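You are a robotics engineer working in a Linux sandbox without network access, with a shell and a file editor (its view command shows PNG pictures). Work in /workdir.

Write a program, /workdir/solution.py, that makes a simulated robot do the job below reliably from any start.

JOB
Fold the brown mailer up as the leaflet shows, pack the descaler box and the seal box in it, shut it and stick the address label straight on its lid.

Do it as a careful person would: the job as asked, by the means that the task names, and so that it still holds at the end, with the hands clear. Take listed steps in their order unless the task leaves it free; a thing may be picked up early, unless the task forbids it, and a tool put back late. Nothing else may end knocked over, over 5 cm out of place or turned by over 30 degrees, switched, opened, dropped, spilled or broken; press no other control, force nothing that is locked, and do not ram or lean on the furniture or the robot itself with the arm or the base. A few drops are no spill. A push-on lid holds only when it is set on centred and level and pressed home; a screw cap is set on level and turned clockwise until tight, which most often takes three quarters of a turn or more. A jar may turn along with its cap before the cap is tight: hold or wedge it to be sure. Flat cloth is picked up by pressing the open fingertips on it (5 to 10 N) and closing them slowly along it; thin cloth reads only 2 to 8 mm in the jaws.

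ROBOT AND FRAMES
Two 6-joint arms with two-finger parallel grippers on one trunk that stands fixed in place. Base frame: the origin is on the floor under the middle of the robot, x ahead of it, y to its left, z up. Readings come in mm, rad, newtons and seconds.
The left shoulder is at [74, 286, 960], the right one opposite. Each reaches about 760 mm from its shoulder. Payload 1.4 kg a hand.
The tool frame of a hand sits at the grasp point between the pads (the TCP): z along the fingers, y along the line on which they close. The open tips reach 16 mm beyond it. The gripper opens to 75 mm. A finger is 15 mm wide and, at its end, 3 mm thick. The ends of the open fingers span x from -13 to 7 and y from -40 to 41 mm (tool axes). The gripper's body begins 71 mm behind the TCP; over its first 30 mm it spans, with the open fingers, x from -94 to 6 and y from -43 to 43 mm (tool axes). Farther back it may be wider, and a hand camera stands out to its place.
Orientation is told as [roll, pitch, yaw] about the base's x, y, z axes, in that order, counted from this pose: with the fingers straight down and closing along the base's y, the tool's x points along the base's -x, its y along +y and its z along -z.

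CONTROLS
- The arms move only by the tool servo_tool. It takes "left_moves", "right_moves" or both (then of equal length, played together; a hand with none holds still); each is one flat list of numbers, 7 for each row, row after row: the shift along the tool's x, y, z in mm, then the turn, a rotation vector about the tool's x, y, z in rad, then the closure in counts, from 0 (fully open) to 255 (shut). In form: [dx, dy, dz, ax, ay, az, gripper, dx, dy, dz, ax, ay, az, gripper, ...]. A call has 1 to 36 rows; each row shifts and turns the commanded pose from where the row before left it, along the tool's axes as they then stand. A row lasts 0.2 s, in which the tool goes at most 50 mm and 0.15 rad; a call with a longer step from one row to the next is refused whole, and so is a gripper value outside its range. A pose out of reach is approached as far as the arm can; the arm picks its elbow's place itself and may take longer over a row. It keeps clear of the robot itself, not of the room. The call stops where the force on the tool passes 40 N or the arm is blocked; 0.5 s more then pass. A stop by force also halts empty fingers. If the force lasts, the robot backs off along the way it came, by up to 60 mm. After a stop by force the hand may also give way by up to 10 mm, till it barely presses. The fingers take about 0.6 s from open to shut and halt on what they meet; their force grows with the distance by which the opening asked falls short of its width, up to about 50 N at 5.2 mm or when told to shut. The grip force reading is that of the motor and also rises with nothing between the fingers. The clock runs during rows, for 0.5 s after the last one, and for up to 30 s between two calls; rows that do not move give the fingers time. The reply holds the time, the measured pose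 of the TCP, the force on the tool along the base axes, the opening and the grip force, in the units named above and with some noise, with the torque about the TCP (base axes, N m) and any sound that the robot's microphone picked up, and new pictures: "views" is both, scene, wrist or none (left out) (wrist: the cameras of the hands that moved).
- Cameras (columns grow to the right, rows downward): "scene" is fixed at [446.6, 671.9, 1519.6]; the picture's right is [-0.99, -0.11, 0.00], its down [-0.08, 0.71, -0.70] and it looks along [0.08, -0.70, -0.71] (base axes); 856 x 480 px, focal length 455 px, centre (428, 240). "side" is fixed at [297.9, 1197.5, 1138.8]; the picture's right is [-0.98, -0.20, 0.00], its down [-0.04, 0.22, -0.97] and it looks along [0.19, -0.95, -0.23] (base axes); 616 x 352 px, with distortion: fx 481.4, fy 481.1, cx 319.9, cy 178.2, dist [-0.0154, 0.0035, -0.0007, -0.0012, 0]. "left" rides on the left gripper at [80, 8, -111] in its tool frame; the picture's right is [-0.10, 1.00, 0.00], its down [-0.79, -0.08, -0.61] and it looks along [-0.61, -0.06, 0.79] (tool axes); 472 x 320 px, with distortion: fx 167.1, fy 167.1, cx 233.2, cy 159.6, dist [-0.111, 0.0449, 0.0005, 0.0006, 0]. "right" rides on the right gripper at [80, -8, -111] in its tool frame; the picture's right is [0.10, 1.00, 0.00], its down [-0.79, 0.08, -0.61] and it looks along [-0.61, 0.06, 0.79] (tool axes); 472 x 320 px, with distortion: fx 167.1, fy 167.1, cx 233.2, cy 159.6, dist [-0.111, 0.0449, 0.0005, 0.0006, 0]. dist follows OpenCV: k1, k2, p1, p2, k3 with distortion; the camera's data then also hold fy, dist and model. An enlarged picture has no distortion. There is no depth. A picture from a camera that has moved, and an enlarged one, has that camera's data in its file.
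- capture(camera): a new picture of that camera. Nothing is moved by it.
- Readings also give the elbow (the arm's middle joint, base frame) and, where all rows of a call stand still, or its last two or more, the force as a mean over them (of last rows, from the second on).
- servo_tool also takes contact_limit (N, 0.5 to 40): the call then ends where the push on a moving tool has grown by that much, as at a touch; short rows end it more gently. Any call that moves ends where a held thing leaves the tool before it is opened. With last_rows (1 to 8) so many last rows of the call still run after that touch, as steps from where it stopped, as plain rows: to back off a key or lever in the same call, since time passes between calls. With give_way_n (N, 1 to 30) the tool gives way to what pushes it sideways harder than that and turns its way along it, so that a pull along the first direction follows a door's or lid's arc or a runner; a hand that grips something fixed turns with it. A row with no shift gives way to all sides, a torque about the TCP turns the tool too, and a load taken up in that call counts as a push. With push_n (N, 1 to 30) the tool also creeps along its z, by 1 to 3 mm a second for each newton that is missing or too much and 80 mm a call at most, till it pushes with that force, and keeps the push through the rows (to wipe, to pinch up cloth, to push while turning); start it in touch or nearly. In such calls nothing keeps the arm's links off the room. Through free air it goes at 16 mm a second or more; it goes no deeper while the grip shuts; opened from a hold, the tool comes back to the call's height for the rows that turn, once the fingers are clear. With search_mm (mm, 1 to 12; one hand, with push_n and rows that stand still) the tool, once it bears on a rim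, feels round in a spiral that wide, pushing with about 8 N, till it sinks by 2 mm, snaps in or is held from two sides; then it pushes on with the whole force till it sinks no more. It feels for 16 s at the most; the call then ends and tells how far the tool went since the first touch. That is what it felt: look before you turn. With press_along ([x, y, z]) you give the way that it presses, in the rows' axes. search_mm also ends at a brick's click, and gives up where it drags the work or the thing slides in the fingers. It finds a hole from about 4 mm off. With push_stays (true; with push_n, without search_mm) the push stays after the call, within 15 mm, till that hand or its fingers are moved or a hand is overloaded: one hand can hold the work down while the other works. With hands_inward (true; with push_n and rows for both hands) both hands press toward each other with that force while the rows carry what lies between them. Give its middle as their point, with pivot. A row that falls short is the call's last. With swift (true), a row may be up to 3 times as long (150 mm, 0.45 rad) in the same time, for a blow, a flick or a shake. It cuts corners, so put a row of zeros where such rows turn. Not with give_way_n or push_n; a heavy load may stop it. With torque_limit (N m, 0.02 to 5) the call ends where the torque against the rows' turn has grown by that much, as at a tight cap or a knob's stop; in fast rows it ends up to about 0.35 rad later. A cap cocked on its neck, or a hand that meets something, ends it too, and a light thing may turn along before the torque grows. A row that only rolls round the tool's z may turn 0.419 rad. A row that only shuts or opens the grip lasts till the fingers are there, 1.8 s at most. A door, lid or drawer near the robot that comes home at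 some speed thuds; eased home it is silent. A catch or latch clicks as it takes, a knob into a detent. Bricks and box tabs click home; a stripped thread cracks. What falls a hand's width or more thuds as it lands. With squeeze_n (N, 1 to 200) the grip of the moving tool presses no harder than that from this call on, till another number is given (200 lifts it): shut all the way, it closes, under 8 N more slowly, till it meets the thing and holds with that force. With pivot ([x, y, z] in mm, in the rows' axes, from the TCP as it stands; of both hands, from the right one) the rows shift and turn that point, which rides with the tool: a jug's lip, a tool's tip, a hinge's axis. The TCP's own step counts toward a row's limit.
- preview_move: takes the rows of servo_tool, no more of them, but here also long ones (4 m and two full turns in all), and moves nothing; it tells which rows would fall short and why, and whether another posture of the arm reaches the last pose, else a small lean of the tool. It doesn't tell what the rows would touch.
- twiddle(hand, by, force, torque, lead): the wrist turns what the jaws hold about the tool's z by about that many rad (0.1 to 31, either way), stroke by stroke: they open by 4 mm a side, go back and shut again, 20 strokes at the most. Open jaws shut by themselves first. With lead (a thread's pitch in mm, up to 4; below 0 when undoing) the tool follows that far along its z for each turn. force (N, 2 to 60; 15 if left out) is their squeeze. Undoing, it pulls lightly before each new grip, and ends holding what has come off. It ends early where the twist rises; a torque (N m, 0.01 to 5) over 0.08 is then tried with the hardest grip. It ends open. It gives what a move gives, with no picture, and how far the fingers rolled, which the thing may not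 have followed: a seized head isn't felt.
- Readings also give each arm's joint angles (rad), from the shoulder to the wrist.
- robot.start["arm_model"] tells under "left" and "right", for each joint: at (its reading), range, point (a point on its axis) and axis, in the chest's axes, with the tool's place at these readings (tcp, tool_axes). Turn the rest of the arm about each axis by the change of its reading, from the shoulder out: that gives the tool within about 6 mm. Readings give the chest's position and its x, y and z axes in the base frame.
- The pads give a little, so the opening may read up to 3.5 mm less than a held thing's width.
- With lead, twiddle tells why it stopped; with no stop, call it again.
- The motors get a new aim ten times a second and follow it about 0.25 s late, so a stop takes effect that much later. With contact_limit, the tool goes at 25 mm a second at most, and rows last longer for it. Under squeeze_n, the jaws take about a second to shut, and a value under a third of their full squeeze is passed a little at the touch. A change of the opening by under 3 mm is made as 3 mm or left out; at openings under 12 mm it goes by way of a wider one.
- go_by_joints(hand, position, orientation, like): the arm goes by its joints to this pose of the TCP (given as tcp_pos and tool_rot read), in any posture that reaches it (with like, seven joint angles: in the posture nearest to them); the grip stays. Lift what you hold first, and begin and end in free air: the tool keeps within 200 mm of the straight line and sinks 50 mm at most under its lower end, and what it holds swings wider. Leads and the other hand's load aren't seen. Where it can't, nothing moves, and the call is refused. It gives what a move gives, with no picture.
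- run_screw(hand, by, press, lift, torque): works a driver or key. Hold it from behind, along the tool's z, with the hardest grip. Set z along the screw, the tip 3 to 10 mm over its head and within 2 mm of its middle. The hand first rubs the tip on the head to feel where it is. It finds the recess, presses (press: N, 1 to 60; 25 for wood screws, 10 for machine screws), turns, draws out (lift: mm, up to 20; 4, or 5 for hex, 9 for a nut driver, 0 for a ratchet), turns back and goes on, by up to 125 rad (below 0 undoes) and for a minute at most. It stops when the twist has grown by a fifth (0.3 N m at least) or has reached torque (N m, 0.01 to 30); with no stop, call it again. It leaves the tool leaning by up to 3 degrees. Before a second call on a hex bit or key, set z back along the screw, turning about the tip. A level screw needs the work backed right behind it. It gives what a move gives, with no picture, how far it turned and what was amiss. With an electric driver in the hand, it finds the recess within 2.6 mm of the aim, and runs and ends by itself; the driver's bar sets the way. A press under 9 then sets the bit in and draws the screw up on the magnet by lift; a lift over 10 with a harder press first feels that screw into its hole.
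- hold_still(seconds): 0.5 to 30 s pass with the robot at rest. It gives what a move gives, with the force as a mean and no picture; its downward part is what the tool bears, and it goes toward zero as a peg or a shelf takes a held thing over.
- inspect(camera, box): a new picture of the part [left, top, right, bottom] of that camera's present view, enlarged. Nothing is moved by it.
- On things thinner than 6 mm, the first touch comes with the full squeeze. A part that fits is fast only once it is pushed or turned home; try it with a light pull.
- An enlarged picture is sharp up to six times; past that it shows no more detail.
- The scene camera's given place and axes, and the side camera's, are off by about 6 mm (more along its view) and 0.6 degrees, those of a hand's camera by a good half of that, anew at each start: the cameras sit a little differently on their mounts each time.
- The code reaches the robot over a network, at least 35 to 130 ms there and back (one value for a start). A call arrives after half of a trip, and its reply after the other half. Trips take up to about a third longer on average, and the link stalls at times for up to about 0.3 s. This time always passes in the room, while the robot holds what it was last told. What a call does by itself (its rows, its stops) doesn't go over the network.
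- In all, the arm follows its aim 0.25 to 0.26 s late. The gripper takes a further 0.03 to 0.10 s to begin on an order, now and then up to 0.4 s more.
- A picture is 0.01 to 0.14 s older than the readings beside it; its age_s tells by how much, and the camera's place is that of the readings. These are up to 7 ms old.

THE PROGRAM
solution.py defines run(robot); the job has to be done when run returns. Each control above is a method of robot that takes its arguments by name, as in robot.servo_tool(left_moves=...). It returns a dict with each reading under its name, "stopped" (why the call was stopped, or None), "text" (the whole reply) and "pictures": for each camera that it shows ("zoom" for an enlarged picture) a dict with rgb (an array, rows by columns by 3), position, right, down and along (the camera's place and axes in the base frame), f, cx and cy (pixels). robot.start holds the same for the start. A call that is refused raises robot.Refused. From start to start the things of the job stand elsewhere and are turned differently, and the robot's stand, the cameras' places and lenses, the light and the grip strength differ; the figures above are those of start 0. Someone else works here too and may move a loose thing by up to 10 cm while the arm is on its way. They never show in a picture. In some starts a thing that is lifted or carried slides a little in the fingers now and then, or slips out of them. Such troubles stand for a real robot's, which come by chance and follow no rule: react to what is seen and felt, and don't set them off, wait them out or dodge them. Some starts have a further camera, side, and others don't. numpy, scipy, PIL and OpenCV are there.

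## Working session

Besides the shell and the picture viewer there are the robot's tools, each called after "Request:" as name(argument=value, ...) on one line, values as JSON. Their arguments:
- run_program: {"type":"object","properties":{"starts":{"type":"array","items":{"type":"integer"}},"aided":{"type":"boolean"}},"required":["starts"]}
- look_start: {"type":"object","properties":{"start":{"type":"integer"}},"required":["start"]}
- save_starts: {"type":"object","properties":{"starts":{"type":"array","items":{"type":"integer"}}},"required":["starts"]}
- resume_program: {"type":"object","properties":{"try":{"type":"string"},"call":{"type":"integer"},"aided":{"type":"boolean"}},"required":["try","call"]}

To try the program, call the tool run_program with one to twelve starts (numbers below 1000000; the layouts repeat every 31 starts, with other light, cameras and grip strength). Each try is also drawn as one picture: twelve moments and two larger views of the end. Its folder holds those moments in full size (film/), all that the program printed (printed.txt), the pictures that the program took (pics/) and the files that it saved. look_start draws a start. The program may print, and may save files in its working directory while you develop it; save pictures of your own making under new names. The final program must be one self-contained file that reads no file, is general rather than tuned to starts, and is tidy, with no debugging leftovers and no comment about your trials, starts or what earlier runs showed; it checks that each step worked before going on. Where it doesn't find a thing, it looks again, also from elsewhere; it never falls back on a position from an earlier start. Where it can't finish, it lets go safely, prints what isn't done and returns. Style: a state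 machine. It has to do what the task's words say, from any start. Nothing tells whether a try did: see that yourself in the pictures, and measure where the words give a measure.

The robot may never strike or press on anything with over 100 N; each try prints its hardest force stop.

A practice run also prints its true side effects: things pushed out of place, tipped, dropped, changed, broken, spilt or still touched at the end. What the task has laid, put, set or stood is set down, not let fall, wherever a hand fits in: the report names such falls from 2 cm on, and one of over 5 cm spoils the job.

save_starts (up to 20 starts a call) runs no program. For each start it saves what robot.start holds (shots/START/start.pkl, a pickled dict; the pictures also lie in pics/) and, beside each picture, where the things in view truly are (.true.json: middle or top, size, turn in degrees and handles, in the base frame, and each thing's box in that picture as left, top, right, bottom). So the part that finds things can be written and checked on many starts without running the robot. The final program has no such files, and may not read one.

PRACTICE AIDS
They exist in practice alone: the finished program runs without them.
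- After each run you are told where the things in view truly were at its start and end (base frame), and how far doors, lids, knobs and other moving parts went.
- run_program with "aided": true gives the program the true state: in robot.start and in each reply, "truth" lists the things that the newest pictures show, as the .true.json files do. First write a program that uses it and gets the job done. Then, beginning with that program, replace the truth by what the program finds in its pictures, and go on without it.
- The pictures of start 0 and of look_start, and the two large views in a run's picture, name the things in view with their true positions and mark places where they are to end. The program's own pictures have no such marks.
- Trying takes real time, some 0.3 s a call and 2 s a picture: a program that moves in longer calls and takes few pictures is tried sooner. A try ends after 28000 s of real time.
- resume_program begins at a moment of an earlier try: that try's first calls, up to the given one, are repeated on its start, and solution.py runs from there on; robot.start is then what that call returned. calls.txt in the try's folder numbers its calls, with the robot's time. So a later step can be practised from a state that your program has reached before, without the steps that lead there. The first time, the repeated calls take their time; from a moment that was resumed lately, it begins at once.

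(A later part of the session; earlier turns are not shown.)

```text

start 138: the program ran to its end; ended at 950 s after 586 calls; force stops 0; side effects: sp box front is still touched; picture: runs/132_start138/film.png
truly, at the start (base frame, mm): brown mailer middle [419.0, 181.0, 741.0], turned -73.0 degrees; descaler box middle [482.0, -337.0, 762.0], turned -52.0 degrees; brown mailer inside top [423.0, 182.0, 743.0], turned -73.0 degrees; seal box middle [549.0, -285.0, 761.0], turned -52.0 degrees; address label middle [626.0, -225.0, 827.0], turned -52.0 degrees; brown mailer right front ear middle [367.0, 37.0, 741.0], turned to -0.0 degrees (shut 90.0, open 0.0); brown mailer front wall middle [330.0, 154.0, 741.0], turned to 0.0 degrees (shut 90.0, open 0.0); brown mailer right outer wall middle [457.0, 56.0, 741.0], turned to 0.0 degrees (shut 90.0, open 0.0); brown mailer right wall top middle [467.0, 23.0, 741.0], turned to 0.0 degrees (shut 90.0, open 0.0); brown mailer right inner wall middle [477.0, -10.0, 741.0], turned to 0.0 degrees (shut 90.0, open 0.0); brown mailer left front ear middle [296.0, 272.0, 741.0], turned to -0.0 degrees (shut 90.0, open 0.0); brown mailer right back ear middle [542.0, 90.0, 741.0], turned to 0.0 degrees (shut 90.0, open 0.0); brown mailer left outer wall middle [381.0, 305.0, 741.0], turned to 0.0 degrees (shut 90.0, open 0.0); brown mailer back wall middle [508.0, 208.0, 741.0], turned to -0.0 degrees (shut 90.0, open 0.0); brown mailer left wall top middle [371.0, 339.0, 741.0], turned to 0.0 degrees (shut 90.0, open 0.0); brown mailer left inner wall middle [361.0, 372.0, 741.0], turned to 0.0 degrees (shut 90.0, open 0.0)
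truly, at the end (base frame, mm): brown mailer middle [390.0, 244.0, 742.0], turned -81.0 degrees; descaler box middle [482.0, -337.0, 762.0], turned -52.0 degrees; brown mailer inside top [394.0, 245.0, 743.0], turned -81.0 degrees; seal box middle [549.0, -285.0, 761.0], turned -52.0 degrees; address label middle [626.0, -225.0, 827.0], turned -52.0 degrees; brown mailer right outer wall middle [406.0, 147.0, 773.0], turned to 89.9 degrees (shut 90.0, open 0.0); brown mailer right inner wall middle [405.0, 154.0, 776.0], turned to 109.6 degrees (shut 90.0, open 0.0); brown mailer right back ear middle [439.0, 155.0, 772.0], turned to 89.6 degrees (shut 90.0, open 0.0); brown mailer right wall top middle [405.0, 150.0, 806.0], turned to 69.3 degrees (shut 90.0, open 0.0); brown mailer right front ear middle [371.0, 145.0, 772.0], turned to 89.6 degrees (shut 90.0, open 0.0); brown mailer front wall middle [329.0, 234.0, 773.0], turned to 89.7 degrees (shut 90.0, open 0.0); brown mailer left front ear middle [309.0, 355.0, 772.0], turned to -1.0 degrees (shut 90.0, open 0.0); brown mailer left outer wall middle [369.0, 372.0, 742.0], turned to 0.2 degrees (shut 90.0, open 0.0); brown mailer back wall middle [451.0, 254.0, 773.0], turned to 89.9 degrees (shut 90.0, open 0.0); brown mailer right lid wing middle [474.0, 146.0, 865.0], turned to 0.0 degrees (shut 90.0, open 0.0); brown mailer left wall top middle [364.0, 407.0, 742.0], turned to -0.0 degrees (shut 90.0, open 0.0)
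truly, parts that move: brown mailer right front ear turns from 90 (shut) to 0 (open) degrees: -0 at the start, -3.6 to 151.5 on the way, 89.6 at the end; brown mailer front wall turns from 90 (shut) to 0 (open) degrees: 0 at the start, 0 to 136.6 on the way, 89.7 at the end; brown mailer right outer wall turns from 90 (shut) to 0 (open) degrees: 0 at the start, -0.1 to 90.4 on the way, 89.9 at the end; brown mailer right wall top turns from 90 (shut) to 0 (open) degrees: 0 at the start, 0 to 99.2 on the way, 69.3 at the end; brown mailer right inner wall turns from 90 (shut) to 0 (open) degrees: 0 at the start, 0 to 111.5 on the way, 109.6 at the end; brown mailer left front ear turns from 90 (shut) to 0 (open) degrees: -0 at the start, -3.6 to 0.9 on the way, -1 at the end; brown mailer right back ear turns from 90 (shut) to 0 (open) degrees: 0 at the start, -78.8 to 148.4 on the way, 89.6 at the end; brown mailer left outer wall turns from 90 (shut) to 0 (open) degrees: 0 at the start, 0 to 2.9 on the way, 0.2 at the end
reached
rolling_right_side
#407 rolling_right_side: the right tabs did not click
#501 rolling_right_side: the right tabs did not click
#585 rolling_right_side: the right tabs did not click

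start 139: the program ran to its end; ended at 1767 s after 1085 calls; force stops 0; side effects: none; picture: runs/132_start139/film.png
truly, at the start (base frame, mm): brown mailer middle [311.0, 162.0, 741.0], turned -73.0 degrees; descaler box middle [367.0, -230.0, 762.0], turned 162.0 degrees; brown mailer inside top [315.0, 163.0, 743.0], turned -73.0 degrees; seal box middle [341.0, -311.0, 761.0], turned 162.0 degrees; address label middle [312.0, -404.0, 827.0], turned 162.0 degrees; brown mailer right front ear middle [260.0, 17.0, 741.0], turned to -0.0 degrees (shut 90.0, open 0.0); brown mailer right outer wall middle [349.0, 37.0, 741.0], turned to 0.0 degrees (shut 90.0, open 0.0); service pack board middle [332.0, -340.0, 746.0], turned 162.0 degrees; brown mailer front wall middle [222.0, 134.0, 741.0], turned to 0.0 degrees (shut 90.0, open 0.0); brown mailer right wall top middle [360.0, 4.0, 741.0], turned to 0.0 degrees (shut 90.0, open 0.0); brown mailer right inner wall middle [370.0, -29.0, 741.0], turned to 0.0 degrees (shut 90.0, open 0.0); label feeder middle [300.0, -440.0, 789.0], turned 162.0 degrees; brown mailer right back ear middle [435.0, 72.0, 741.0], turned to 0.0 degrees (shut 90.0, open 0.0); brown mailer back wall middle [400.0, 189.0, 741.0], turned to -0.0 degrees (shut 90.0, open 0.0); brown mailer left front ear middle [187.0, 251.0, 741.0], turned to -0.0 degrees (shut 90.0, open 0.0); brown mailer left outer wall middle [272.0, 286.0, 741.0], turned to 0.0 degrees (shut 90.0, open 0.0)
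truly, at the end (base frame, mm): brown mailer middle [362.0, 197.0, 741.0], turned -87.0 degrees; descaler box middle [371.0, 227.0, 753.0], turned -176.0 degrees; brown mailer inside top [366.0, 197.0, 743.0], turned -87.0 degrees; seal box middle [381.0, 162.0, 752.0], turned -177.0 degrees; address label middle [361.0, 183.0, 804.0], turned -87.0 degrees; label feeder middle [300.0, -441.0, 789.0], turned 162.0 degrees; service pack board middle [332.0, -340.0, 746.0], turned 162.0 degrees; brown mailer left wall top middle [356.0, 292.0, 805.0], turned to 82.1 degrees (shut 90.0, open 0.0); brown mailer left front ear middle [322.0, 290.0, 772.0], turned to 89.5 degrees (shut 90.0, open 0.0); brown mailer left outer wall middle [356.0, 295.0, 773.0], turned to 89.6 degrees (shut 90.0, open 0.0); brown mailer left inner wall middle [356.0, 288.0, 774.0], turned to 97.2 degrees (shut 90.0, open 0.0); brown mailer left lid wing middle [357.0, 283.0, 779.0], turned to 90.6 degrees (shut 90.0, open 0.0); brown mailer left back ear middle [389.0, 294.0, 771.0], turned to 89.6 degrees (shut 90.0, open 0.0); brown mailer front wall middle [300.0, 193.0, 773.0], turned to 89.2 degrees (shut 90.0, open 0.0); brown mailer tuck flap middle [303.0, 193.0, 772.0], turned to 88.5 degrees (shut 90.0, open 0.0)
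truly, parts that move: brown mailer right front ear turns from 90 (shut) to 0 (open) degrees: -0 at the start, -2.3 to 150.9 on the way, 89.5 at the end; brown mailer right outer wall turns from 90 (shut) to 0 (open) degrees: 0 at the start, 0 to 90.4 on the way, 89.6 at the end; brown mailer front wall turns from 90 (shut) to 0 (open) degrees: 0 at the start, 0 to 135.8 on the way, 89.2 at the end; brown mailer right wall top turns from 90 (shut) to 0 (open) degrees: 0 at the start, 0 to 99 on the way, 82.6 at the end; brown mailer right inner wall turns from 90 (shut) to 0 (open) degrees: 0 at the start, -2.9 to 110.2 on the way, 96.7 at the end; brown mailer right back ear turns from 90 (shut) to 0 (open) degrees: 0 at the start, -78.8 to 150.2 on the way, 89.6 at the end; brown mailer back wall turns from 90 (shut) to 0 (open) degrees: -0 at the start, -0 to 163.1 on the way, 91.1 at the end; brown mailer left front ear turns from 90 (shut) to 0 (open) degrees: -0 at the start, -2.3 to 151 on the way, 89.5 at the end
reached
checking
#410 rolling_right_side: the right tabs did not click
#495 rolling_right_side: the right tabs did not click

start 140: the program ran to its end; ended at 971 s after 598 calls; force stops 0; side effects: sp box front is still touched; sp box right inner is still touched; picture: runs/132_start140/film.png
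truly, at the start (base frame, mm): brown mailer middle [316.0, 150.0, 741.0], turned -120.0 degrees; descaler box middle [503.0, -287.0, 762.0], turned 106.0 degrees; brown mailer inside top [320.0, 148.0, 743.0], turned -120.0 degrees; seal box middle [421.0, -310.0, 761.0], turned 106.0 degrees; address label middle [327.0, -337.0, 827.0], turned 106.0 degrees; brown mailer right outer wall middle [251.0, 38.0, 741.0], turned to 0.0 degrees (shut 90.0, open 0.0); brown mailer right wall top middle [233.0, 8.0, 741.0], turned to 0.0 degrees (shut 90.0, open 0.0); brown mailer right back ear middle [334.0, -2.0, 741.0], turned to 0.0 degrees (shut 90.0, open 0.0); brown mailer right inner wall middle [216.0, -22.0, 741.0], turned to 0.0 degrees (shut 90.0, open 0.0); label feeder middle [290.0, -348.0, 789.0], turned 106.0 degrees; brown mailer right front ear middle [176.0, 91.0, 741.0], turned to -0.0 degrees (shut 90.0, open 0.0); brown mailer back wall middle [397.0, 103.0, 741.0], turned to -0.0 degrees (shut 90.0, open 0.0); brown mailer front wall middle [236.0, 197.0, 741.0], turned to 0.0 degrees (shut 90.0, open 0.0); brown mailer right lid wing middle [421.0, -39.0, 741.0], turned to 0.0 degrees (shut 90.0, open 0.0); brown mailer lid middle [476.0, 57.0, 741.0], turned to 0.0 degrees (shut 90.0, open 0.0); brown mailer left outer wall middle [382.0, 262.0, 741.0], turned to 0.0 degrees (shut 90.0, open 0.0)
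truly, at the end (base frame, mm): brown mailer middle [395.0, 237.0, 742.0], turned -81.0 degrees; descaler box middle [503.0, -287.0, 762.0], turned 106.0 degrees; brown mailer inside top [399.0, 238.0, 743.0], turned -81.0 degrees; seal box middle [421.0, -310.0, 761.0], turned 106.0 degrees; address label middle [327.0, -337.0, 827.0], turned 106.0 degrees; brown mailer right outer wall middle [410.0, 140.0, 773.0], turned to 89.9 degrees (shut 90.0, open 0.0); brown mailer right inner wall middle [409.0, 147.0, 776.0], turned to 109.3 degrees (shut 90.0, open 0.0); brown mailer right back ear middle [445.0, 149.0, 773.0], turned to 89.6 degrees (shut 90.0, open 0.0); brown mailer right wall top middle [410.0, 144.0, 806.0], turned to 69.3 degrees (shut 90.0, open 0.0); brown mailer right front ear middle [376.0, 138.0, 772.0], turned to 89.6 degrees (shut 90.0, open 0.0); brown mailer left front ear middle [315.0, 349.0, 772.0], turned to -0.9 degrees (shut 90.0, open 0.0); brown mailer front wall middle [334.0, 228.0, 773.0], turned to 89.9 degrees (shut 90.0, open 0.0); brown mailer left outer wall middle [375.0, 366.0, 742.0], turned to 0.3 degrees (shut 90.0, open 0.0); brown mailer back wall middle [457.0, 247.0, 773.0], turned to 86.9 degrees (shut 90.0, open 0.0); brown mailer right lid wing middle [483.0, 140.0, 865.0], turned to 0.0 degrees (shut 90.0, open 0.0); brown mailer left wall top middle [369.0, 400.0, 742.0], turned to 1.0 degrees (shut 90.0, open 0.0)
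truly, parts that move: brown mailer right outer wall turns from 90 (shut) to 0 (open) degrees: 0 at the start, 0 to 90.4 on the way, 89.9 at the end; brown mailer right wall top turns from 90 (shut) to 0 (open) degrees: 0 at the start, 0 to 99.5 on the way, 69.3 at the end; brown mailer right back ear turns from 90 (shut) to 0 (open) degrees: 0 at the start, -77.6 to 149.1 on the way, 89.6 at the end; brown mailer right inner wall turns from 90 (shut) to 0 (open) degrees: 0 at the start, 0 to 111.3 on the way, 109.3 at the end; brown mailer right front ear turns from 90 (shut) to 0 (open) degrees: -0 at the start, -5.3 to 155.1 on the way, 89.6 at the end; brown mailer back wall turns from 90 (shut) to 0 (open) degrees: -0 at the start, -0 to 162.5 on the way, 86.9 at the end; brown mailer front wall turns from 90 (shut) to 0 (open) degrees: 0 at the start, 0 to 137.7 on the way, 89.9 at the end; brown mailer right lid wing turns from 90 (shut) to 0 (open) degrees: 0 at the start, 0 to 0 on the way, 0 at the end
reached
rolling_right_side
#413 rolling_right_side: the right tabs did not click
#505 rolling_right_side: the right tabs did not click
#597 rolling_right_side: the right tabs did not click

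start 141: the program ran to its end; ended at 1589 s after 984 calls; force stops 0; side effects: none; picture: runs/132_start141/film.png
truly, at the start (base frame, mm): brown mailer middle [316.0, 205.0, 741.0], turned -138.0 degrees; descaler box middle [379.0, -149.0, 762.0], turned -100.0 degrees; brown mailer inside top [319.0, 202.0, 743.0], turned -138.0 degrees; seal box middle [463.0, -163.0, 761.0], turned -100.0 degrees; address label middle [559.0, -180.0, 827.0], turned -100.0 degrees; brown mailer back wall middle [379.0, 136.0, 741.0], turned to -0.0 degrees (shut 90.0, open 0.0); brown mailer right outer wall middle [220.0, 118.0, 741.0], turned to 0.0 degrees (shut 90.0, open 0.0); brown mailer right back ear middle [287.0, 55.0, 741.0], turned to 0.0 degrees (shut 90.0, open 0.0); brown mailer right wall top middle [194.0, 95.0, 741.0], turned to 0.0 degrees (shut 90.0, open 0.0); brown mailer front wall middle [254.0, 274.0, 741.0], turned to 0.0 degrees (shut 90.0, open 0.0); brown mailer right front ear middle [164.0, 191.0, 741.0], turned to -0.0 degrees (shut 90.0, open 0.0); brown mailer right inner wall middle [168.0, 72.0, 741.0], turned to 0.0 degrees (shut 90.0, open 0.0); brown mailer lid middle [440.0, 68.0, 741.0], turned to 0.0 degrees (shut 90.0, open 0.0); brown mailer right lid wing middle [359.0, -7.0, 741.0], turned to 0.0 degrees (shut 90.0, open 0.0); brown mailer left back ear middle [468.0, 219.0, 741.0], turned to 0.0 degrees (shut 90.0, open 0.0); brown mailer left outer wall middle [413.0, 292.0, 741.0], turned to 0.0 degrees (shut 90.0, open 0.0)
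truly, at the end (base frame, mm): brown mailer middle [372.0, 199.0, 741.0], turned -85.0 degrees; descaler box middle [380.0, 232.0, 753.0], turned -173.0 degrees; brown mailer inside top [375.0, 199.0, 743.0], turned -85.0 degrees; seal box middle [394.0, 170.0, 752.0], turned -175.0 degrees; address label middle [375.0, 187.0, 804.0], turned -83.0 degrees; brown mailer left wall top middle [363.0, 294.0, 805.0], turned to 82.5 degrees (shut 90.0, open 0.0); brown mailer left front ear middle [329.0, 291.0, 772.0], turned to 89.5 degrees (shut 90.0, open 0.0); brown mailer left outer wall middle [363.0, 297.0, 773.0], turned to 89.6 degrees (shut 90.0, open 0.0); brown mailer left lid wing middle [364.0, 285.0, 779.0], turned to 90.6 degrees (shut 90.0, open 0.0); brown mailer left inner wall middle [364.0, 290.0, 774.0], turned to 96.8 degrees (shut 90.0, open 0.0); brown mailer left back ear middle [397.0, 297.0, 771.0], turned to 89.6 degrees (shut 90.0, open 0.0); brown mailer lid middle [372.0, 199.0, 802.0], turned to 91.1 degrees (shut 90.0, open 0.0); brown mailer front wall middle [310.0, 194.0, 773.0], turned to 89.3 degrees (shut 90.0, open 0.0); brown mailer tuck flap middle [313.0, 194.0, 772.0], turned to 88.5 degrees (shut 90.0, open 0.0); brown mailer back wall middle [432.0, 204.0, 773.0], turned to 91.1 degrees (shut 90.0, open 0.0)
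truly, parts that move: brown mailer back wall turns from 90 (shut) to 0 (open) degrees: -0 at the start, -0 to 162.7 on the way, 91.1 at the end; brown mailer right outer wall turns from 90 (shut) to 0 (open) degrees: 0 at the start, 0 to 90.4 on the way, 89.7 at the end; brown mailer right back ear turns from 90 (shut) to 0 (open) degrees: 0 at the start, -78.8 to 148.3 on the way, 89.6 at the end; brown mailer right wall top turns from 90 (shut) to 0 (open) degrees: 0 at the start, 0 to 81.6 on the way, 78.2 at the end; brown mailer front wall turns from 90 (shut) to 0 (open) degrees: 0 at the start, 0 to 137 on the way, 89.3 at the end; brown mailer right front ear turns from 90 (shut) to 0 (open) degrees: -0 at the start, -4 to 153.9 on the way, 89.6 at the end; brown mailer right inner wall turns from 90 (shut) to 0 (open) degrees: 0 at the start, -0.7 to 111.5 on the way, 101.1 at the end; brown mailer lid turns from 90 (shut) to 0 (open) degrees: 0 at the start, -37.1 to 91.1 on the way, 91.1 at the end
reached
checking
#544 rolling_left_side: the left tabs did not click

start 142: the program ran to its end; ended at 604 s after 331 calls; force stops 0; side effects: sp box is still touched; sp box front is still touched; picture: runs/132_start142/film.png
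truly, at the start (base frame, mm): brown mailer middle [415.0, 218.0, 741.0], turned -47.0 degrees; descaler box middle [577.0, -299.0, 762.0], turned 67.0 degrees; brown mailer inside top [418.0, 221.0, 743.0], turned -47.0 degrees; seal box middle [499.0, -267.0, 761.0], turned 67.0 degrees; address label middle [408.0, -229.0, 827.0], turned 67.0 degrees; brown mailer front wall middle [348.0, 154.0, 741.0], turned to 0.0 degrees (shut 90.0, open 0.0); brown mailer left front ear middle [264.0, 244.0, 741.0], turned to -0.0 degrees (shut 90.0, open 0.0); label feeder middle [373.0, -214.0, 789.0], turned 67.0 degrees; brown mailer right front ear middle [432.0, 66.0, 741.0], turned to -0.0 degrees (shut 90.0, open 0.0); brown mailer left outer wall middle [326.0, 312.0, 741.0], turned to 0.0 degrees (shut 90.0, open 0.0); service pack board middle [471.0, -255.0, 746.0], turned 67.0 degrees; brown mailer left wall top middle [302.0, 338.0, 741.0], turned to 0.0 degrees (shut 90.0, open 0.0); brown mailer left inner wall middle [278.0, 363.0, 741.0], turned to 0.0 degrees (shut 90.0, open 0.0); brown mailer right outer wall middle [504.0, 123.0, 741.0], turned to 0.0 degrees (shut 90.0, open 0.0); brown mailer right wall top middle [528.0, 98.0, 741.0], turned to 0.0 degrees (shut 90.0, open 0.0); brown mailer back wall middle [483.0, 282.0, 741.0], turned to -0.0 degrees (shut 90.0, open 0.0)
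truly, at the end (base frame, mm): brown mailer middle [397.0, 313.0, 741.0], turned 3.0 degrees; descaler box middle [577.0, -299.0, 762.0], turned 67.0 degrees; brown mailer inside top [397.0, 317.0, 743.0], turned 3.0 degrees; seal box middle [499.0, -267.0, 761.0], turned 67.0 degrees; address label middle [408.0, -229.0, 827.0], turned 67.0 degrees; brown mailer front wall middle [401.0, 223.0, 754.0], turned to 24.1 degrees (shut 90.0, open 0.0); brown mailer back wall middle [394.0, 377.0, 773.0], turned to 85.9 degrees (shut 90.0, open 0.0); brown mailer right outer wall middle [527.0, 319.0, 742.0], turned to 0.2 degrees (shut 90.0, open 0.0); brown mailer left front ear middle [279.0, 218.0, 754.0], turned to 1.0 degrees (shut 90.0, open 0.0); brown mailer right back ear middle [508.0, 400.0, 770.0], turned to -41.4 degrees (shut 90.0, open 0.0); brown mailer lid middle [393.0, 391.0, 863.0], turned to -7.2 degrees (shut 90.0, open 0.0); brown mailer right wall top middle [561.0, 321.0, 742.0], turned to 0.0 degrees (shut 90.0, open 0.0); brown mailer right front ear middle [523.0, 230.0, 754.0], turned to 1.0 degrees (shut 90.0, open 0.0); brown mailer right lid wing middle [503.0, 396.0, 864.0], turned to -0.1 degrees (shut 90.0, open 0.0); brown mailer left outer wall middle [267.0, 307.0, 742.0], turned to 0.6 degrees (shut 90.0, open 0.0); brown mailer left back ear middle [277.0, 389.0, 770.0], turned to -41.1 degrees (shut 90.0, open 0.0)
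truly, parts that move: brown mailer front wall turns from 90 (shut) to 0 (open) degrees: 0 at the start, 0 to 37.2 on the way, 24.1 at the end; brown mailer left front ear turns from 90 (shut) to 0 (open) degrees: -0 at the start, -0 to 1.3 on the way, 1 at the end; brown mailer right front ear turns from 90 (shut) to 0 (open) degrees: -0 at the start, -0 to 1.6 on the way, 1 at the end; brown mailer left outer wall turns from 90 (shut) to 0 (open) degrees: 0 at the start, 0 to 3.6 on the way, 0.6 at the end; brown mailer left wall top turns from 90 (shut) to 0 (open) degrees: 0 at the start, 0 to 0.3 on the way, 0.3 at the end; brown mailer left inner wall turns from 90 (shut) to 0 (open) degrees: 0 at the start, 0 to 0 on the way, -0 at the end; brown mailer right outer wall turns from 90 (shut) to 0 (open) degrees: 0 at the start, -0.1 to 1.7 on the way, 0.2 at the end; brown mailer right wall top turns from 90 (shut) to 0 (open) degrees: 0 at the start, 0 to 0.1 on the way, 0 at the end
reached
raising_front
#209 raising_front: the front wall was not lifted
#279 raising_front: a move was cut short: stopped in row 2 (right hand): the arm was blocked (hand on somethin
#330 raising_front: a move was cut short: stopped in row 2 (right hand): the arm was blocked (hand on somethin

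start 143: the program ran to its end; ended at 1576 s after 980 calls; force stops 0; side effects: none; picture: runs/132_start143/film.png
truly, at the start (base frame, mm): brown mailer middle [483.0, 238.0, 741.0], turned -68.0 degrees; descaler box middle [620.0, -222.0, 762.0], turned 57.0 degrees; brown mailer inside top [486.0, 239.0, 743.0], turned -68.0 degrees; seal box middle [549.0, -176.0, 761.0], turned 57.0 degrees; address label middle [466.0, -123.0, 827.0], turned 57.0 degrees; brown mailer front wall middle [397.0, 203.0, 741.0], turned to 0.0 degrees (shut 90.0, open 0.0); brown mailer left front ear middle [352.0, 317.0, 741.0], turned to -0.0 degrees (shut 90.0, open 0.0); brown mailer right front ear middle [443.0, 90.0, 741.0], turned to -0.0 degrees (shut 90.0, open 0.0); brown mailer left outer wall middle [434.0, 358.0, 741.0], turned to 0.0 degrees (shut 90.0, open 0.0); brown mailer right outer wall middle [531.0, 117.0, 741.0], turned to 0.0 degrees (shut 90.0, open 0.0); label feeder middle [434.0, -102.0, 789.0], turned 57.0 degrees; brown mailer left wall top middle [421.0, 391.0, 741.0], turned to 0.0 degrees (shut 90.0, open 0.0); brown mailer right wall top middle [544.0, 85.0, 741.0], turned to 0.0 degrees (shut 90.0, open 0.0); brown mailer left inner wall middle [408.0, 422.0, 741.0], turned to 0.0 degrees (shut 90.0, open 0.0); brown mailer right inner wall middle [557.0, 53.0, 741.0], turned to 0.0 degrees (shut 90.0, open 0.0); brown mailer back wall middle [569.0, 273.0, 741.0], turned to -0.0 degrees (shut 90.0, open 0.0)
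truly, at the end (base frame, mm): brown mailer middle [390.0, 166.0, 741.0], turned -79.0 degrees; descaler box middle [393.0, 199.0, 753.0], turned 13.0 degrees; brown mailer inside top [394.0, 167.0, 743.0], turned -79.0 degrees; seal box middle [415.0, 138.0, 752.0], turned 10.0 degrees; address label middle [397.0, 147.0, 804.0], turned 100.0 degrees; brown mailer left wall top middle [371.0, 259.0, 805.0], turned to 81.7 degrees (shut 90.0, open 0.0); brown mailer left front ear middle [337.0, 252.0, 772.0], turned to 89.5 degrees (shut 90.0, open 0.0); brown mailer left outer wall middle [370.0, 262.0, 773.0], turned to 89.6 degrees (shut 90.0, open 0.0); brown mailer left inner wall middle [372.0, 255.0, 774.0], turned to 97.6 degrees (shut 90.0, open 0.0); brown mailer left lid wing middle [373.0, 250.0, 779.0], turned to 92.1 degrees (shut 90.0, open 0.0); brown mailer left back ear middle [404.0, 266.0, 771.0], turned to 89.6 degrees (shut 90.0, open 0.0); brown mailer lid middle [390.0, 166.0, 802.0], turned to 91.2 degrees (shut 90.0, open 0.0); brown mailer front wall middle [329.0, 154.0, 773.0], turned to 89.3 degrees (shut 90.0, open 0.0); brown mailer tuck flap middle [332.0, 154.0, 772.0], turned to 88.4 degrees (shut 90.0, open 0.0)
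truly, parts that move: brown mailer front wall turns from 90 (shut) to 0 (open) degrees: 0 at the start, 0 to 137.5 on the way, 89.3 at the end; brown mailer left front ear turns from 90 (shut) to 0 (open) degrees: -0 at the start, -4.8 to 149 on the way, 89.5 at the end; brown mailer right front ear turns from 90 (shut) to 0 (open) degrees: -0 at the start, -4.8 to 154.2 on the way, 89.6 at the end; brown mailer left outer wall turns from 90 (shut) to 0 (open) degrees: 0 at the start, 0 to 90.4 on the way, 89.6 at the end; brown mailer right outer wall turns from 90 (shut) to 0 (open) degrees: 0 at the start, 0 to 90.4 on the way, 89.7 at the end; brown mailer left wall top turns from 90 (shut) to 0 (open) degrees: 0 at the start, 0 to 99.1 on the way, 81.7 at the end; brown mailer right wall top turns from 90 (shut) to 0 (open) degrees: 0 at the start, 0 to 80.3 on the way, 77.6 at the end; brown mailer left inner wall turns from 90 (shut) to 0 (open) degrees: 0 at the start, 0 to 110.2 on the way, 97.6 at the end
reached
checking
#512 rolling_left_side: the left tabs did not click

start 144: the program ran to its end; ended at 780 s after 442 calls; force stops 0; side effects: sp box front is still touched; sp box right roll is still touched; picture: runs/132_start144/film.png
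truly, at the start (base frame, mm): brown mailer middle [369.0, 277.0, 741.0], turned -90.0 degrees; descaler box middle [406.0, -249.0, 762.0], turned -36.0 degrees; brown mailer inside top [373.0, 277.0, 743.0], turned -90.0 degrees; seal box middle [456.0, -180.0, 761.0], turned -36.0 degrees; address label middle [514.0, -101.0, 827.0], turned -36.0 degrees; brown mailer right front ear middle [277.0, 155.0, 741.0], turned to -0.0 degrees (shut 90.0, open 0.0); brown mailer right outer wall middle [369.0, 147.0, 741.0], turned to 0.0 degrees (shut 90.0, open 0.0); brown mailer right wall top middle [369.0, 112.0, 741.0], turned to 0.0 degrees (shut 90.0, open 0.0); brown mailer right inner wall middle [368.0, 77.0, 741.0], turned to 0.0 degrees (shut 90.0, open 0.0); brown mailer front wall middle [277.0, 277.0, 741.0], turned to 0.0 degrees (shut 90.0, open 0.0); brown mailer right back ear middle [460.0, 154.0, 741.0], turned to 0.0 degrees (shut 90.0, open 0.0); brown mailer back wall middle [462.0, 276.0, 741.0], turned to -0.0 degrees (shut 90.0, open 0.0); brown mailer right lid wing middle [554.0, 165.0, 741.0], turned to 0.0 degrees (shut 90.0, open 0.0); brown mailer left front ear middle [278.0, 399.0, 741.0], turned to -0.0 degrees (shut 90.0, open 0.0); brown mailer left outer wall middle [370.0, 407.0, 741.0], turned to 0.0 degrees (shut 90.0, open 0.0); brown mailer lid middle [554.0, 276.0, 741.0], turned to 0.0 degrees (shut 90.0, open 0.0)
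truly, at the end (base frame, mm): brown mailer middle [407.0, 247.0, 741.0], turned -78.0 degrees; descaler box middle [406.0, -249.0, 762.0], turned -36.0 degrees; brown mailer inside top [411.0, 248.0, 743.0], turned -78.0 degrees; seal box middle [456.0, -180.0, 761.0], turned -36.0 degrees; address label middle [514.0, -101.0, 827.0], turned -36.0 degrees; brown mailer right inner wall middle [424.0, 164.0, 837.0], turned to 38.6 degrees (shut 90.0, open 0.0); brown mailer right wall top middle [428.0, 146.0, 808.0], turned to 0.5 degrees (shut 90.0, open 0.0); brown mailer front wall middle [346.0, 234.0, 773.0], turned to 89.0 degrees (shut 90.0, open 0.0); brown mailer left front ear middle [320.0, 354.0, 772.0], turned to -1.0 degrees (shut 90.0, open 0.0); brown mailer right lid wing middle [488.0, 151.0, 865.0], turned to 0.0 degrees (shut 90.0, open 0.0); brown mailer right outer wall middle [427.0, 149.0, 773.0], turned to 86.0 degrees (shut 90.0, open 0.0); brown mailer right front ear middle [392.0, 147.0, 772.0], turned to 89.2 degrees (shut 90.0, open 0.0); brown mailer right back ear middle [459.0, 161.0, 771.0], turned to 89.4 degrees (shut 90.0, open 0.0); brown mailer left outer wall middle [380.0, 374.0, 742.0], turned to 0.2 degrees (shut 90.0, open 0.0); brown mailer lid middle [465.0, 259.0, 864.0], turned to -1.2 degrees (shut 90.0, open 0.0); brown mailer left wall top middle [373.0, 409.0, 742.0], turned to 1.0 degrees (shut 90.0, open 0.0)
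truly, parts that move: brown mailer right front ear turns from 90 (shut) to 0 (open) degrees: -0 at the start, -3.6 to 152.9 on the way, 89.2 at the end; brown mailer right outer wall turns from 90 (shut) to 0 (open) degrees: 0 at the start, 0 to 90.4 on the way, 86 at the end; brown mailer right wall top turns from 90 (shut) to 0 (open) degrees: 0 at the start, -7.6 to 24.3 on the way, 0.5 at the end; brown mailer right inner wall turns from 90 (shut) to 0 (open) degrees: 0 at the start, -0.3 to 76.6 on the way, 38.6 at the end; brown mailer front wall turns from 90 (shut) to 0 (open) degrees: 0 at the start, 0 to 136.6 on the way, 89 at the end; brown mailer right back ear turns from 90 (shut) to 0 (open) degrees: 0 at the start, -73.4 to 148.5 on the way, 89.4 at the end; brown mailer back wall turns from 90 (shut) to 0 (open) degrees: -0 at the start, -0 to 161.8 on the way, 91.4 at the end; brown mailer right lid wing turns from 90 (shut) to 0 (open) degrees: 0 at the start, 0 to 0 on the way, 0 at the end
reached
rolling_right_side
#341 rolling_right_side: the right hand was caught in rolling the wall
#391 rolling_right_side: the right hand was caught in rolling the wall
#441 rolling_right_side: the right hand was caught in rolling the wall

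start 145: the program ran to its end; ended at 1682 s after 1038 calls; force stops 0; side effects: none; picture: runs/132_start145/film.png
truly, at the start (base frame, mm): brown mailer middle [424.0, 218.0, 741.0], turned -41.0 degrees; descaler box middle [653.0, -256.0, 762.0], turned 24.0 degrees; brown mailer inside top [427.0, 221.0, 743.0], turned -41.0 degrees; seal box middle [619.0, -179.0, 761.0], turned 24.0 degrees; address label middle [579.0, -89.0, 827.0], turned 24.0 degrees; brown mailer front wall middle [363.0, 148.0, 741.0], turned to 0.0 degrees (shut 90.0, open 0.0); brown mailer left front ear middle [272.0, 230.0, 741.0], turned to -0.0 degrees (shut 90.0, open 0.0); brown mailer left outer wall middle [327.0, 304.0, 741.0], turned to 0.0 degrees (shut 90.0, open 0.0); brown mailer left wall top middle [301.0, 327.0, 741.0], turned to 0.0 degrees (shut 90.0, open 0.0); brown mailer right front ear middle [456.0, 68.0, 741.0], turned to -0.0 degrees (shut 90.0, open 0.0); brown mailer left inner wall middle [275.0, 349.0, 741.0], turned to 0.0 degrees (shut 90.0, open 0.0); brown mailer right outer wall middle [522.0, 132.0, 741.0], turned to 0.0 degrees (shut 90.0, open 0.0); brown mailer back wall middle [486.0, 287.0, 741.0], turned to -0.0 degrees (shut 90.0, open 0.0); brown mailer left back ear middle [393.0, 367.0, 741.0], turned to 0.0 degrees (shut 90.0, open 0.0); brown mailer right wall top middle [548.0, 108.0, 741.0], turned to 0.0 degrees (shut 90.0, open 0.0); brown mailer right inner wall middle [574.0, 86.0, 741.0], turned to 0.0 degrees (shut 90.0, open 0.0)
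truly, at the end (base frame, mm): brown mailer middle [353.0, 199.0, 741.0], turned -87.0 degrees; descaler box middle [365.0, 231.0, 753.0], turned 4.0 degrees; brown mailer inside top [357.0, 200.0, 743.0], turned -87.0 degrees; seal box middle [373.0, 166.0, 752.0], turned 3.0 degrees; address label middle [354.0, 185.0, 804.0], turned 93.0 degrees
truly, parts that move: brown mailer front wall turns from 90 (shut) to 0 (open) degrees: 0 at the start, 0 to 136.4 on the way, 89.4 at the end; brown mailer left front ear turns from 90 (shut) to 0 (open) degrees: -0 at the start, -2.9 to 152 on the way, 89.5 at the end; brown mailer left outer wall turns from 90 (shut) to 0 (open) degrees: 0 at the start, 0 to 90.4 on the way, 89.6 at the end; brown mailer left wall top turns from 90 (shut) to 0 (open) degrees: 0 at the start, 0 to 99.4 on the way, 83 at the end; brown mailer right front ear turns from 90 (shut) to 0 (open) degrees: -0 at the start, -2.9 to 149.1 on the way, 89.6 at the end; brown mailer left inner wall turns from 90 (shut) to 0 (open) degrees: 0 at the start, 0 to 111.2 on the way, 96.3 at the end; brown mailer right outer wall turns from 90 (shut) to 0 (open) degrees: 0 at the start, 0 to 90.4 on the way, 89.7 at the end; brown mailer back wall turns from 90 (shut) to 0 (open) degrees: -0 at the start, -0 to 162.7 on the way, 91 at the end
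reached
checking
#527 rolling_left_side: the left tabs did not click

start 146: the program ran to its end; ended at 1686 s after 1029 calls; force stops 0; side effects: none; picture: runs/132_start146/film.png
truly, at the start (base frame, mm): brown mailer middle [452.0, 324.0, 741.0], turned -124.0 degrees; descaler box middle [552.0, -88.0, 762.0], turned 176.0 degrees; brown mailer inside top [455.0, 322.0, 743.0], turned -124.0 degrees; seal box middle [547.0, -173.0, 761.0], turned 176.0 degrees; address label middle [541.0, -270.0, 827.0], turned 176.0 degrees; brown mailer right front ear middle [308.0, 273.0, 741.0], turned to -0.0 degrees (shut 90.0, open 0.0); brown mailer right wall top middle [360.0, 187.0, 741.0], turned to 0.0 degrees (shut 90.0, open 0.0); brown mailer right outer wall middle [380.0, 216.0, 741.0], turned to 0.0 degrees (shut 90.0, open 0.0); brown mailer right inner wall middle [341.0, 158.0, 741.0], turned to 0.0 degrees (shut 90.0, open 0.0); brown mailer right back ear middle [460.0, 171.0, 741.0], turned to 0.0 degrees (shut 90.0, open 0.0); brown mailer front wall middle [375.0, 375.0, 741.0], turned to 0.0 degrees (shut 90.0, open 0.0); brown mailer back wall middle [529.0, 272.0, 741.0], turned to -0.0 degrees (shut 90.0, open 0.0); brown mailer right lid wing middle [545.0, 129.0, 741.0], turned to 0.0 degrees (shut 90.0, open 0.0); label feeder middle [539.0, -308.0, 789.0], turned 176.0 degrees; brown mailer left front ear middle [444.0, 476.0, 741.0], turned to -0.0 degrees (shut 90.0, open 0.0); brown mailer lid middle [605.0, 221.0, 741.0], turned to 0.0 degrees (shut 90.0, open 0.0)
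truly, at the end (base frame, mm): brown mailer middle [363.0, 197.0, 741.0], turned -86.0 degrees; descaler box middle [371.0, 230.0, 753.0], turned -175.0 degrees; brown mailer inside top [367.0, 198.0, 743.0], turned -86.0 degrees; seal box middle [384.0, 164.0, 752.0], turned -177.0 degrees; address label middle [365.0, 181.0, 804.0], turned -87.0 degrees; brown mailer left wall top middle [356.0, 292.0, 805.0], turned to 81.7 degrees (shut 90.0, open 0.0); brown mailer left front ear middle [322.0, 290.0, 772.0], turned to 89.5 degrees (shut 90.0, open 0.0); brown mailer left outer wall middle [356.0, 296.0, 773.0], turned to 89.6 degrees (shut 90.0, open 0.0); label feeder middle [539.0, -309.0, 789.0], turned 177.0 degrees; brown mailer left inner wall middle [357.0, 289.0, 774.0], turned to 97.6 degrees (shut 90.0, open 0.0); brown mailer left lid wing middle [357.0, 284.0, 779.0], turned to 90.8 degrees (shut 90.0, open 0.0); brown mailer left back ear middle [390.0, 294.0, 771.0], turned to 89.6 degrees (shut 90.0, open 0.0)
truly, parts that move: brown mailer right front ear turns from 90 (shut) to 0 (open) degrees: -0 at the start, -4.3 to 149.4 on the way, 89.6 at the end; brown mailer right wall top turns from 90 (shut) to 0 (open) degrees: 0 at the start, 0 to 80.5 on the way, 77.5 at the end; brown mailer right outer wall turns from 90 (shut) to 0 (open) degrees: 0 at the start, 0 to 90.4 on the way, 89.7 at the end; brown mailer right inner wall turns from 90 (shut) to 0 (open) degrees: 0 at the start, 0 to 110.7 on the way, 101.7 at the end; brown mailer right back ear turns from 90 (shut) to 0 (open) degrees: 0 at the start, -78.8 to 148 on the way, 89.6 at the end; brown mailer front wall turns from 90 (shut) to 0 (open) degrees: 0 at the start, 0 to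 137.4 on the way, 89.3 at the end; brown mailer back wall turns from 90 (shut) to 0 (open) degrees: -0 at the start, -0 to 163.1 on the way, 91.1 at the end; brown mailer right lid wing turns from 90 (shut) to 0 (open) degrees: 0 at the start, 0 to 171.5 on the way, 90 at the end
reached
checking
#544 rolling_left_side: the left tabs did not click
#816 folding_right_wing: the right hand cannot reach [451.  99. 896.]
```

```bash
cd /workdir; for s in 136 138 137; do echo == $s; grep -E "pinched|shut |palm |TROUBLE" runs/132_start$s/log.txt | sed -E 's/\|l e.* o[0-9]+( g[0-9.]+)? \|/|/; s/[0-9]+,[0-9]+,74[0-9] y-[0-9]+//; s/ (lbe|lfe|rbe|rfe|LID|TF|rw|lw)[=?]-?[0-9]+//g' | cut -c1-130 | head -22; done
```

```text
== 136
#355 pinched [95. 17. 10.] |r e2,6,2 F-1,-1,-0 o5 g8.5 |  B=91 F=91 RI=110 RO=90 RT=69
#358 shut 4 g22.1 |r e-9,-6,-6 F6,-1,2 o39 |  B=91 F=91 RI=95 RO=89 RT=75
#359 palm 9 g22.1 0 |r e-6,-6,2 F7,2,-9 o85 |  B=91 F=91 RI=95 RO=89 RT=75
#360 palm 14 g22.3 0 |r e-7,-5,1 F6,2,-13 o107 |  B=91 F=91 RI=96 RO=89 RT=75
#361 palm 14 g22.3 0 |r e-7,-5,1 F6,2,-13 o107 |  B=91 F=91 RI=96 RO=89 RT=75
#364 shut 5.5 g22.3 |r e-8,-7,-5 F7,0,1 o50 |  B=91 F=91 RI=97 RO=89 RT=74
#365 palm 9 g22.0 0 |r e-5,-6,2 F9,2,-8 o91 |  B=91 F=91 RI=97 RO=89 RT=74
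#366 palm 15 g22.1 0 |r e-5,-6,1 F7,2,-11 o100 |  B=91 F=91 RI=97 RO=89 RT=74
#367 palm 15 g22.1 0 |r e-5,-6,1 F7,2,-11 o100 |  B=91 F=91 RI=97 RO=89 RT=74
#370 shut 3 g22.0 |r e-8,-7,-4 F4,0,1 o30 |  B=91 F=91 RI=95 RO=89 RT=75
#371 palm 9 g21.8 0 |r e-6,-5,2 F5,2,-9 o79 |  B=91 F=91 RI=95 RO=89 RT=75
#372 palm 17 g21.8 0 |r e-6,-6,1 F5,2,-15 o117 |  B=91 F=91 RI=95 RO=89 RT=75
#373 palm 17 g21.8 0 |r e-6,-6,1 F5,2,-15 o117 |  B=91 F=91 RI=95 RO=89 RT=75
#376 shut 7 g22.3 |r e-7,-7,-3 F8,0,1 o62 |  B=91 F=91 RI=96 RO=89 RT=74
#377 palm 9 g21.8 0 |r e-5,-6,2 F9,2,-7 o88 |  B=91 F=91 RI=97 RO=89 RT=74
#378 palm 14 g22.0 0 |r e-5,-6,2 F8,2,-10 o95 |  B=91 F=91 RI=97 RO=89 RT=74
#379 palm 14 g22.0 0 |r e-5,-6,1 F8,2,-9 o95 |  B=91 F=91 RI=97 RO=89 RT=74
#382 shut 4 g22.0 |r e-8,-5,-1 F5,0,0 o38 |  B=91 F=91 RI=93 RO=89 RT=76
#383 palm 9 g22.1 0 |r e-6,-4,2 F7,1,-8 o86 |  B=91 F=91 RI=93 RO=89 RT=76
#384 palm 17 g22.3 0 |r e-7,-4,1 F6,1,-14 o112 |  B=91 F=91 RI=93 RO=89 RT=76
#385 palm 17 g22.3 0 |r e-7,-4,1 F6,1,-14 o112 |  B=91 F=91 RI=93 RO=89 RT=76
#388 shut 5.5 g22.3 |r e-6,-5,-6 F6,-0,1 o49 |  B=91 F=91 RI=97 RO=89 RT=74
== 138
#364 pinched [95. 13. 10.] |r e-2,2,2 F0,-1,-0 o3 g8.5 |  B=90 F=90 RI=111 RO=90 RT=68
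#367 shut 4 g22.1 |r e-8,-7,-5 F5,-0,1 o38 |  B=90 F=90 RI=98 RO=89 RT=73
#368 palm 9 g21.9 0 |r e-6,-7,2 F7,2,-9 o81 |  B=90 F=89 RI=98 RO=89 RT=73
#369 palm 14 g21.9 0 |r e-6,-7,2 F6,2,-14 o108 |  B=90 F=89 RI=98 RO=89 RT=73
#370 palm 14 g21.9 0 |r e-6,-7,2 F6,2,-14 o108 |  B=90 F=89 RI=98 RO=89 RT=73
#373 shut 5.5 g22.1 |r e-8,-7,-4 F7,0,1 o50 |  B=90 F=89 RI=98 RO=89 RT=73
#374 palm 9 g21.9 0 |r e-6,-7,2 F9,2,-9 o90 |  B=90 F=89 RI=99 RO=89 RT=73
#375 palm 15 g21.9 0 |r e-6,-7,2 F7,2,-12 o101 |  B=90 F=89 RI=99 RO=89 RT=73
#376 palm 15 g21.9 0 |r e-6,-7,2 F7,2,-12 o101 |  B=90 F=89 RI=99 RO=89 RT=73
#379 shut 3 g21.9 |r e-7,-5,-1 F4,0,0 o30 |  B=90 F=89 RI=96 RO=89 RT=74
#380 palm 9 g21.6 0 |r e-7,-4,2 F5,1,-9 o77 |  B=90 F=89 RI=96 RO=89 RT=74
#381 palm 17 g21.9 0 |r e-6,-4,1 F5,1,-17 o121 |  B=90 F=89 RI=96 RO=89 RT=74
#382 palm 17 g21.9 0 |r e-6,-4,1 F5,1,-17 o121 |  B=90 F=89 RI=96 RO=89 RT=74
#385 shut 7 g22.3 |r e-7,-5,-2 F8,1,0 o62 |  B=90 F=89 RI=98 RO=89 RT=73
#386 palm 9 g22.1 0 |r e-6,-3,2 F9,2,-7 o87 |  B=90 F=89 RI=98 RO=89 RT=73
#387 palm 14 g21.9 0 |r e-6,-3,2 F8,1,-10 o95 |  B=90 F=89 RI=98 RO=89 RT=73
#388 palm 14 g21.9 0 |r e-6,-3,2 F8,1,-10 o95 |  B=90 F=89 RI=98 RO=89 RT=73
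#391 shut 4 g22.1 |r e-8,-4,-3 F5,-1,1 o38 |  B=90 F=89 RI=97 RO=89 RT=74
#392 palm 9 g22.1 0 |r e-6,-3,2 F6,1,-9 o82 |  B=90 F=89 RI=97 RO=89 RT=74
#393 palm 17 g22.1 0 |r e-6,-4,2 F6,1,-15 o115 |  B=90 F=89 RI=97 RO=89 RT=74
#394 palm 17 g22.1 0 |r e-6,-4,2 F6,1,-15 o115 |  B=90 F=89 RI=97 RO=89 RT=74
#397 shut 5.5 g22.1 |r e-7,-5,-3 F6,0,1 o49 |  B=90 F=89 RI=98 RO=89 RT=74
== 137
#376 pinched [95. 13.  9.] |r e-2,2,1 F-0,-0,-0 o3 g8.6 |  B=91 F=89 RI=111 RO=90 RT=68
#379 shut 4 g22.0 |r e-1,-5,-6 F4,0,1 o32 |  B=91 F=89 RI=112 RO=90 RT=67
#380 palm 9 g21.6 0 |r e-2,-5,2 F6,2,-9 o79 |  B=91 F=89 RI=100 RO=89 RT=79
#381 palm 14 g21.8 2 |r e-1,-5,1 F5,2,-14 o106 |  B=91 F=89 RI=99 RO=89 RT=80
#489 pinched [-95.  12.   7.] |  B?90 F=89 LI=109 LO=90 LT=70 RI=99 RO=90 RT=81
#492 shut 4 g22.0 |  B?90 F=89 LI=109 LO=89 LT=69 RI=99 RO=90 RT=81
#493 palm 9 g21.8 2 |  B?90 F=89 LI=109 LO=89 LT=69 RI=99 RO=90 RT=81
#494 palm 14 g22.0 2 |  B?90 F=89 LI=109 LO=89 LT=69 RI=99 RO=90 RT=81
#495 palm 14 g22.0 2 |  B?90 F=89 LI=109 LO=89 LT=69 RI=99 RO=90 RT=81
#498 shut 5.5 g22.1 |  B?90 F=89 LI=109 LO=89 LT=69 RI=99 RO=90 RT=81
#499 palm 9 g21.8 2 |  B?90 F=89 LI=109 LO=89 LT=69 RI=99 RO=90 RT=81
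#500 palm 15 g21.8 2 |  B?90 F=89 LI=109 LO=89 LT=69 RI=99 RO=90 RT=81
#501 palm 15 g21.8 2 |  B?90 F=89 LI=109 LO=89 LT=69 RI=99 RO=90 RT=81
#504 shut 3 g22.0 |  B?90 F=89 LI=109 LO=89 LT=69 RI=99 RO=90 RT=81
#505 palm 9 g21.8 2 |  B?90 F=89 LI=109 LO=89 LT=69 RI=99 RO=90 RT=81
#506 palm 17 g22.0 2 |  B?90 F=89 LI=109 LO=89 LT=69 RI=99 RO=90 RT=81
#507 palm 17 g22.0 2 |  B?90 F=89 LI=109 LO=89 LT=69 RI=99 RO=90 RT=81
#510 shut 7 g22.1 |  B?90 F=89 LI=109 LO=89 LT=69 RI=99 RO=89 RT=81
#511 palm 9 g21.8 2 |  B?90 F=89 LI=109 LO=89 LT=69 RI=99 RO=89 RT=81
#512 palm 14 g22.0 2 |  B?90 F=89 LI=109 LO=89 LT=69 RI=99 RO=89 RT=81
#513 palm 14 g22.0 2 |  B?90 F=89 LI=109 LO=89 LT=69 RI=99 RO=89 RT=81
#516 shut 4 g22.0 |  B?90 F=89 LI=109 LO=89 LT=69 RI=99 RO=89 RT=81
```

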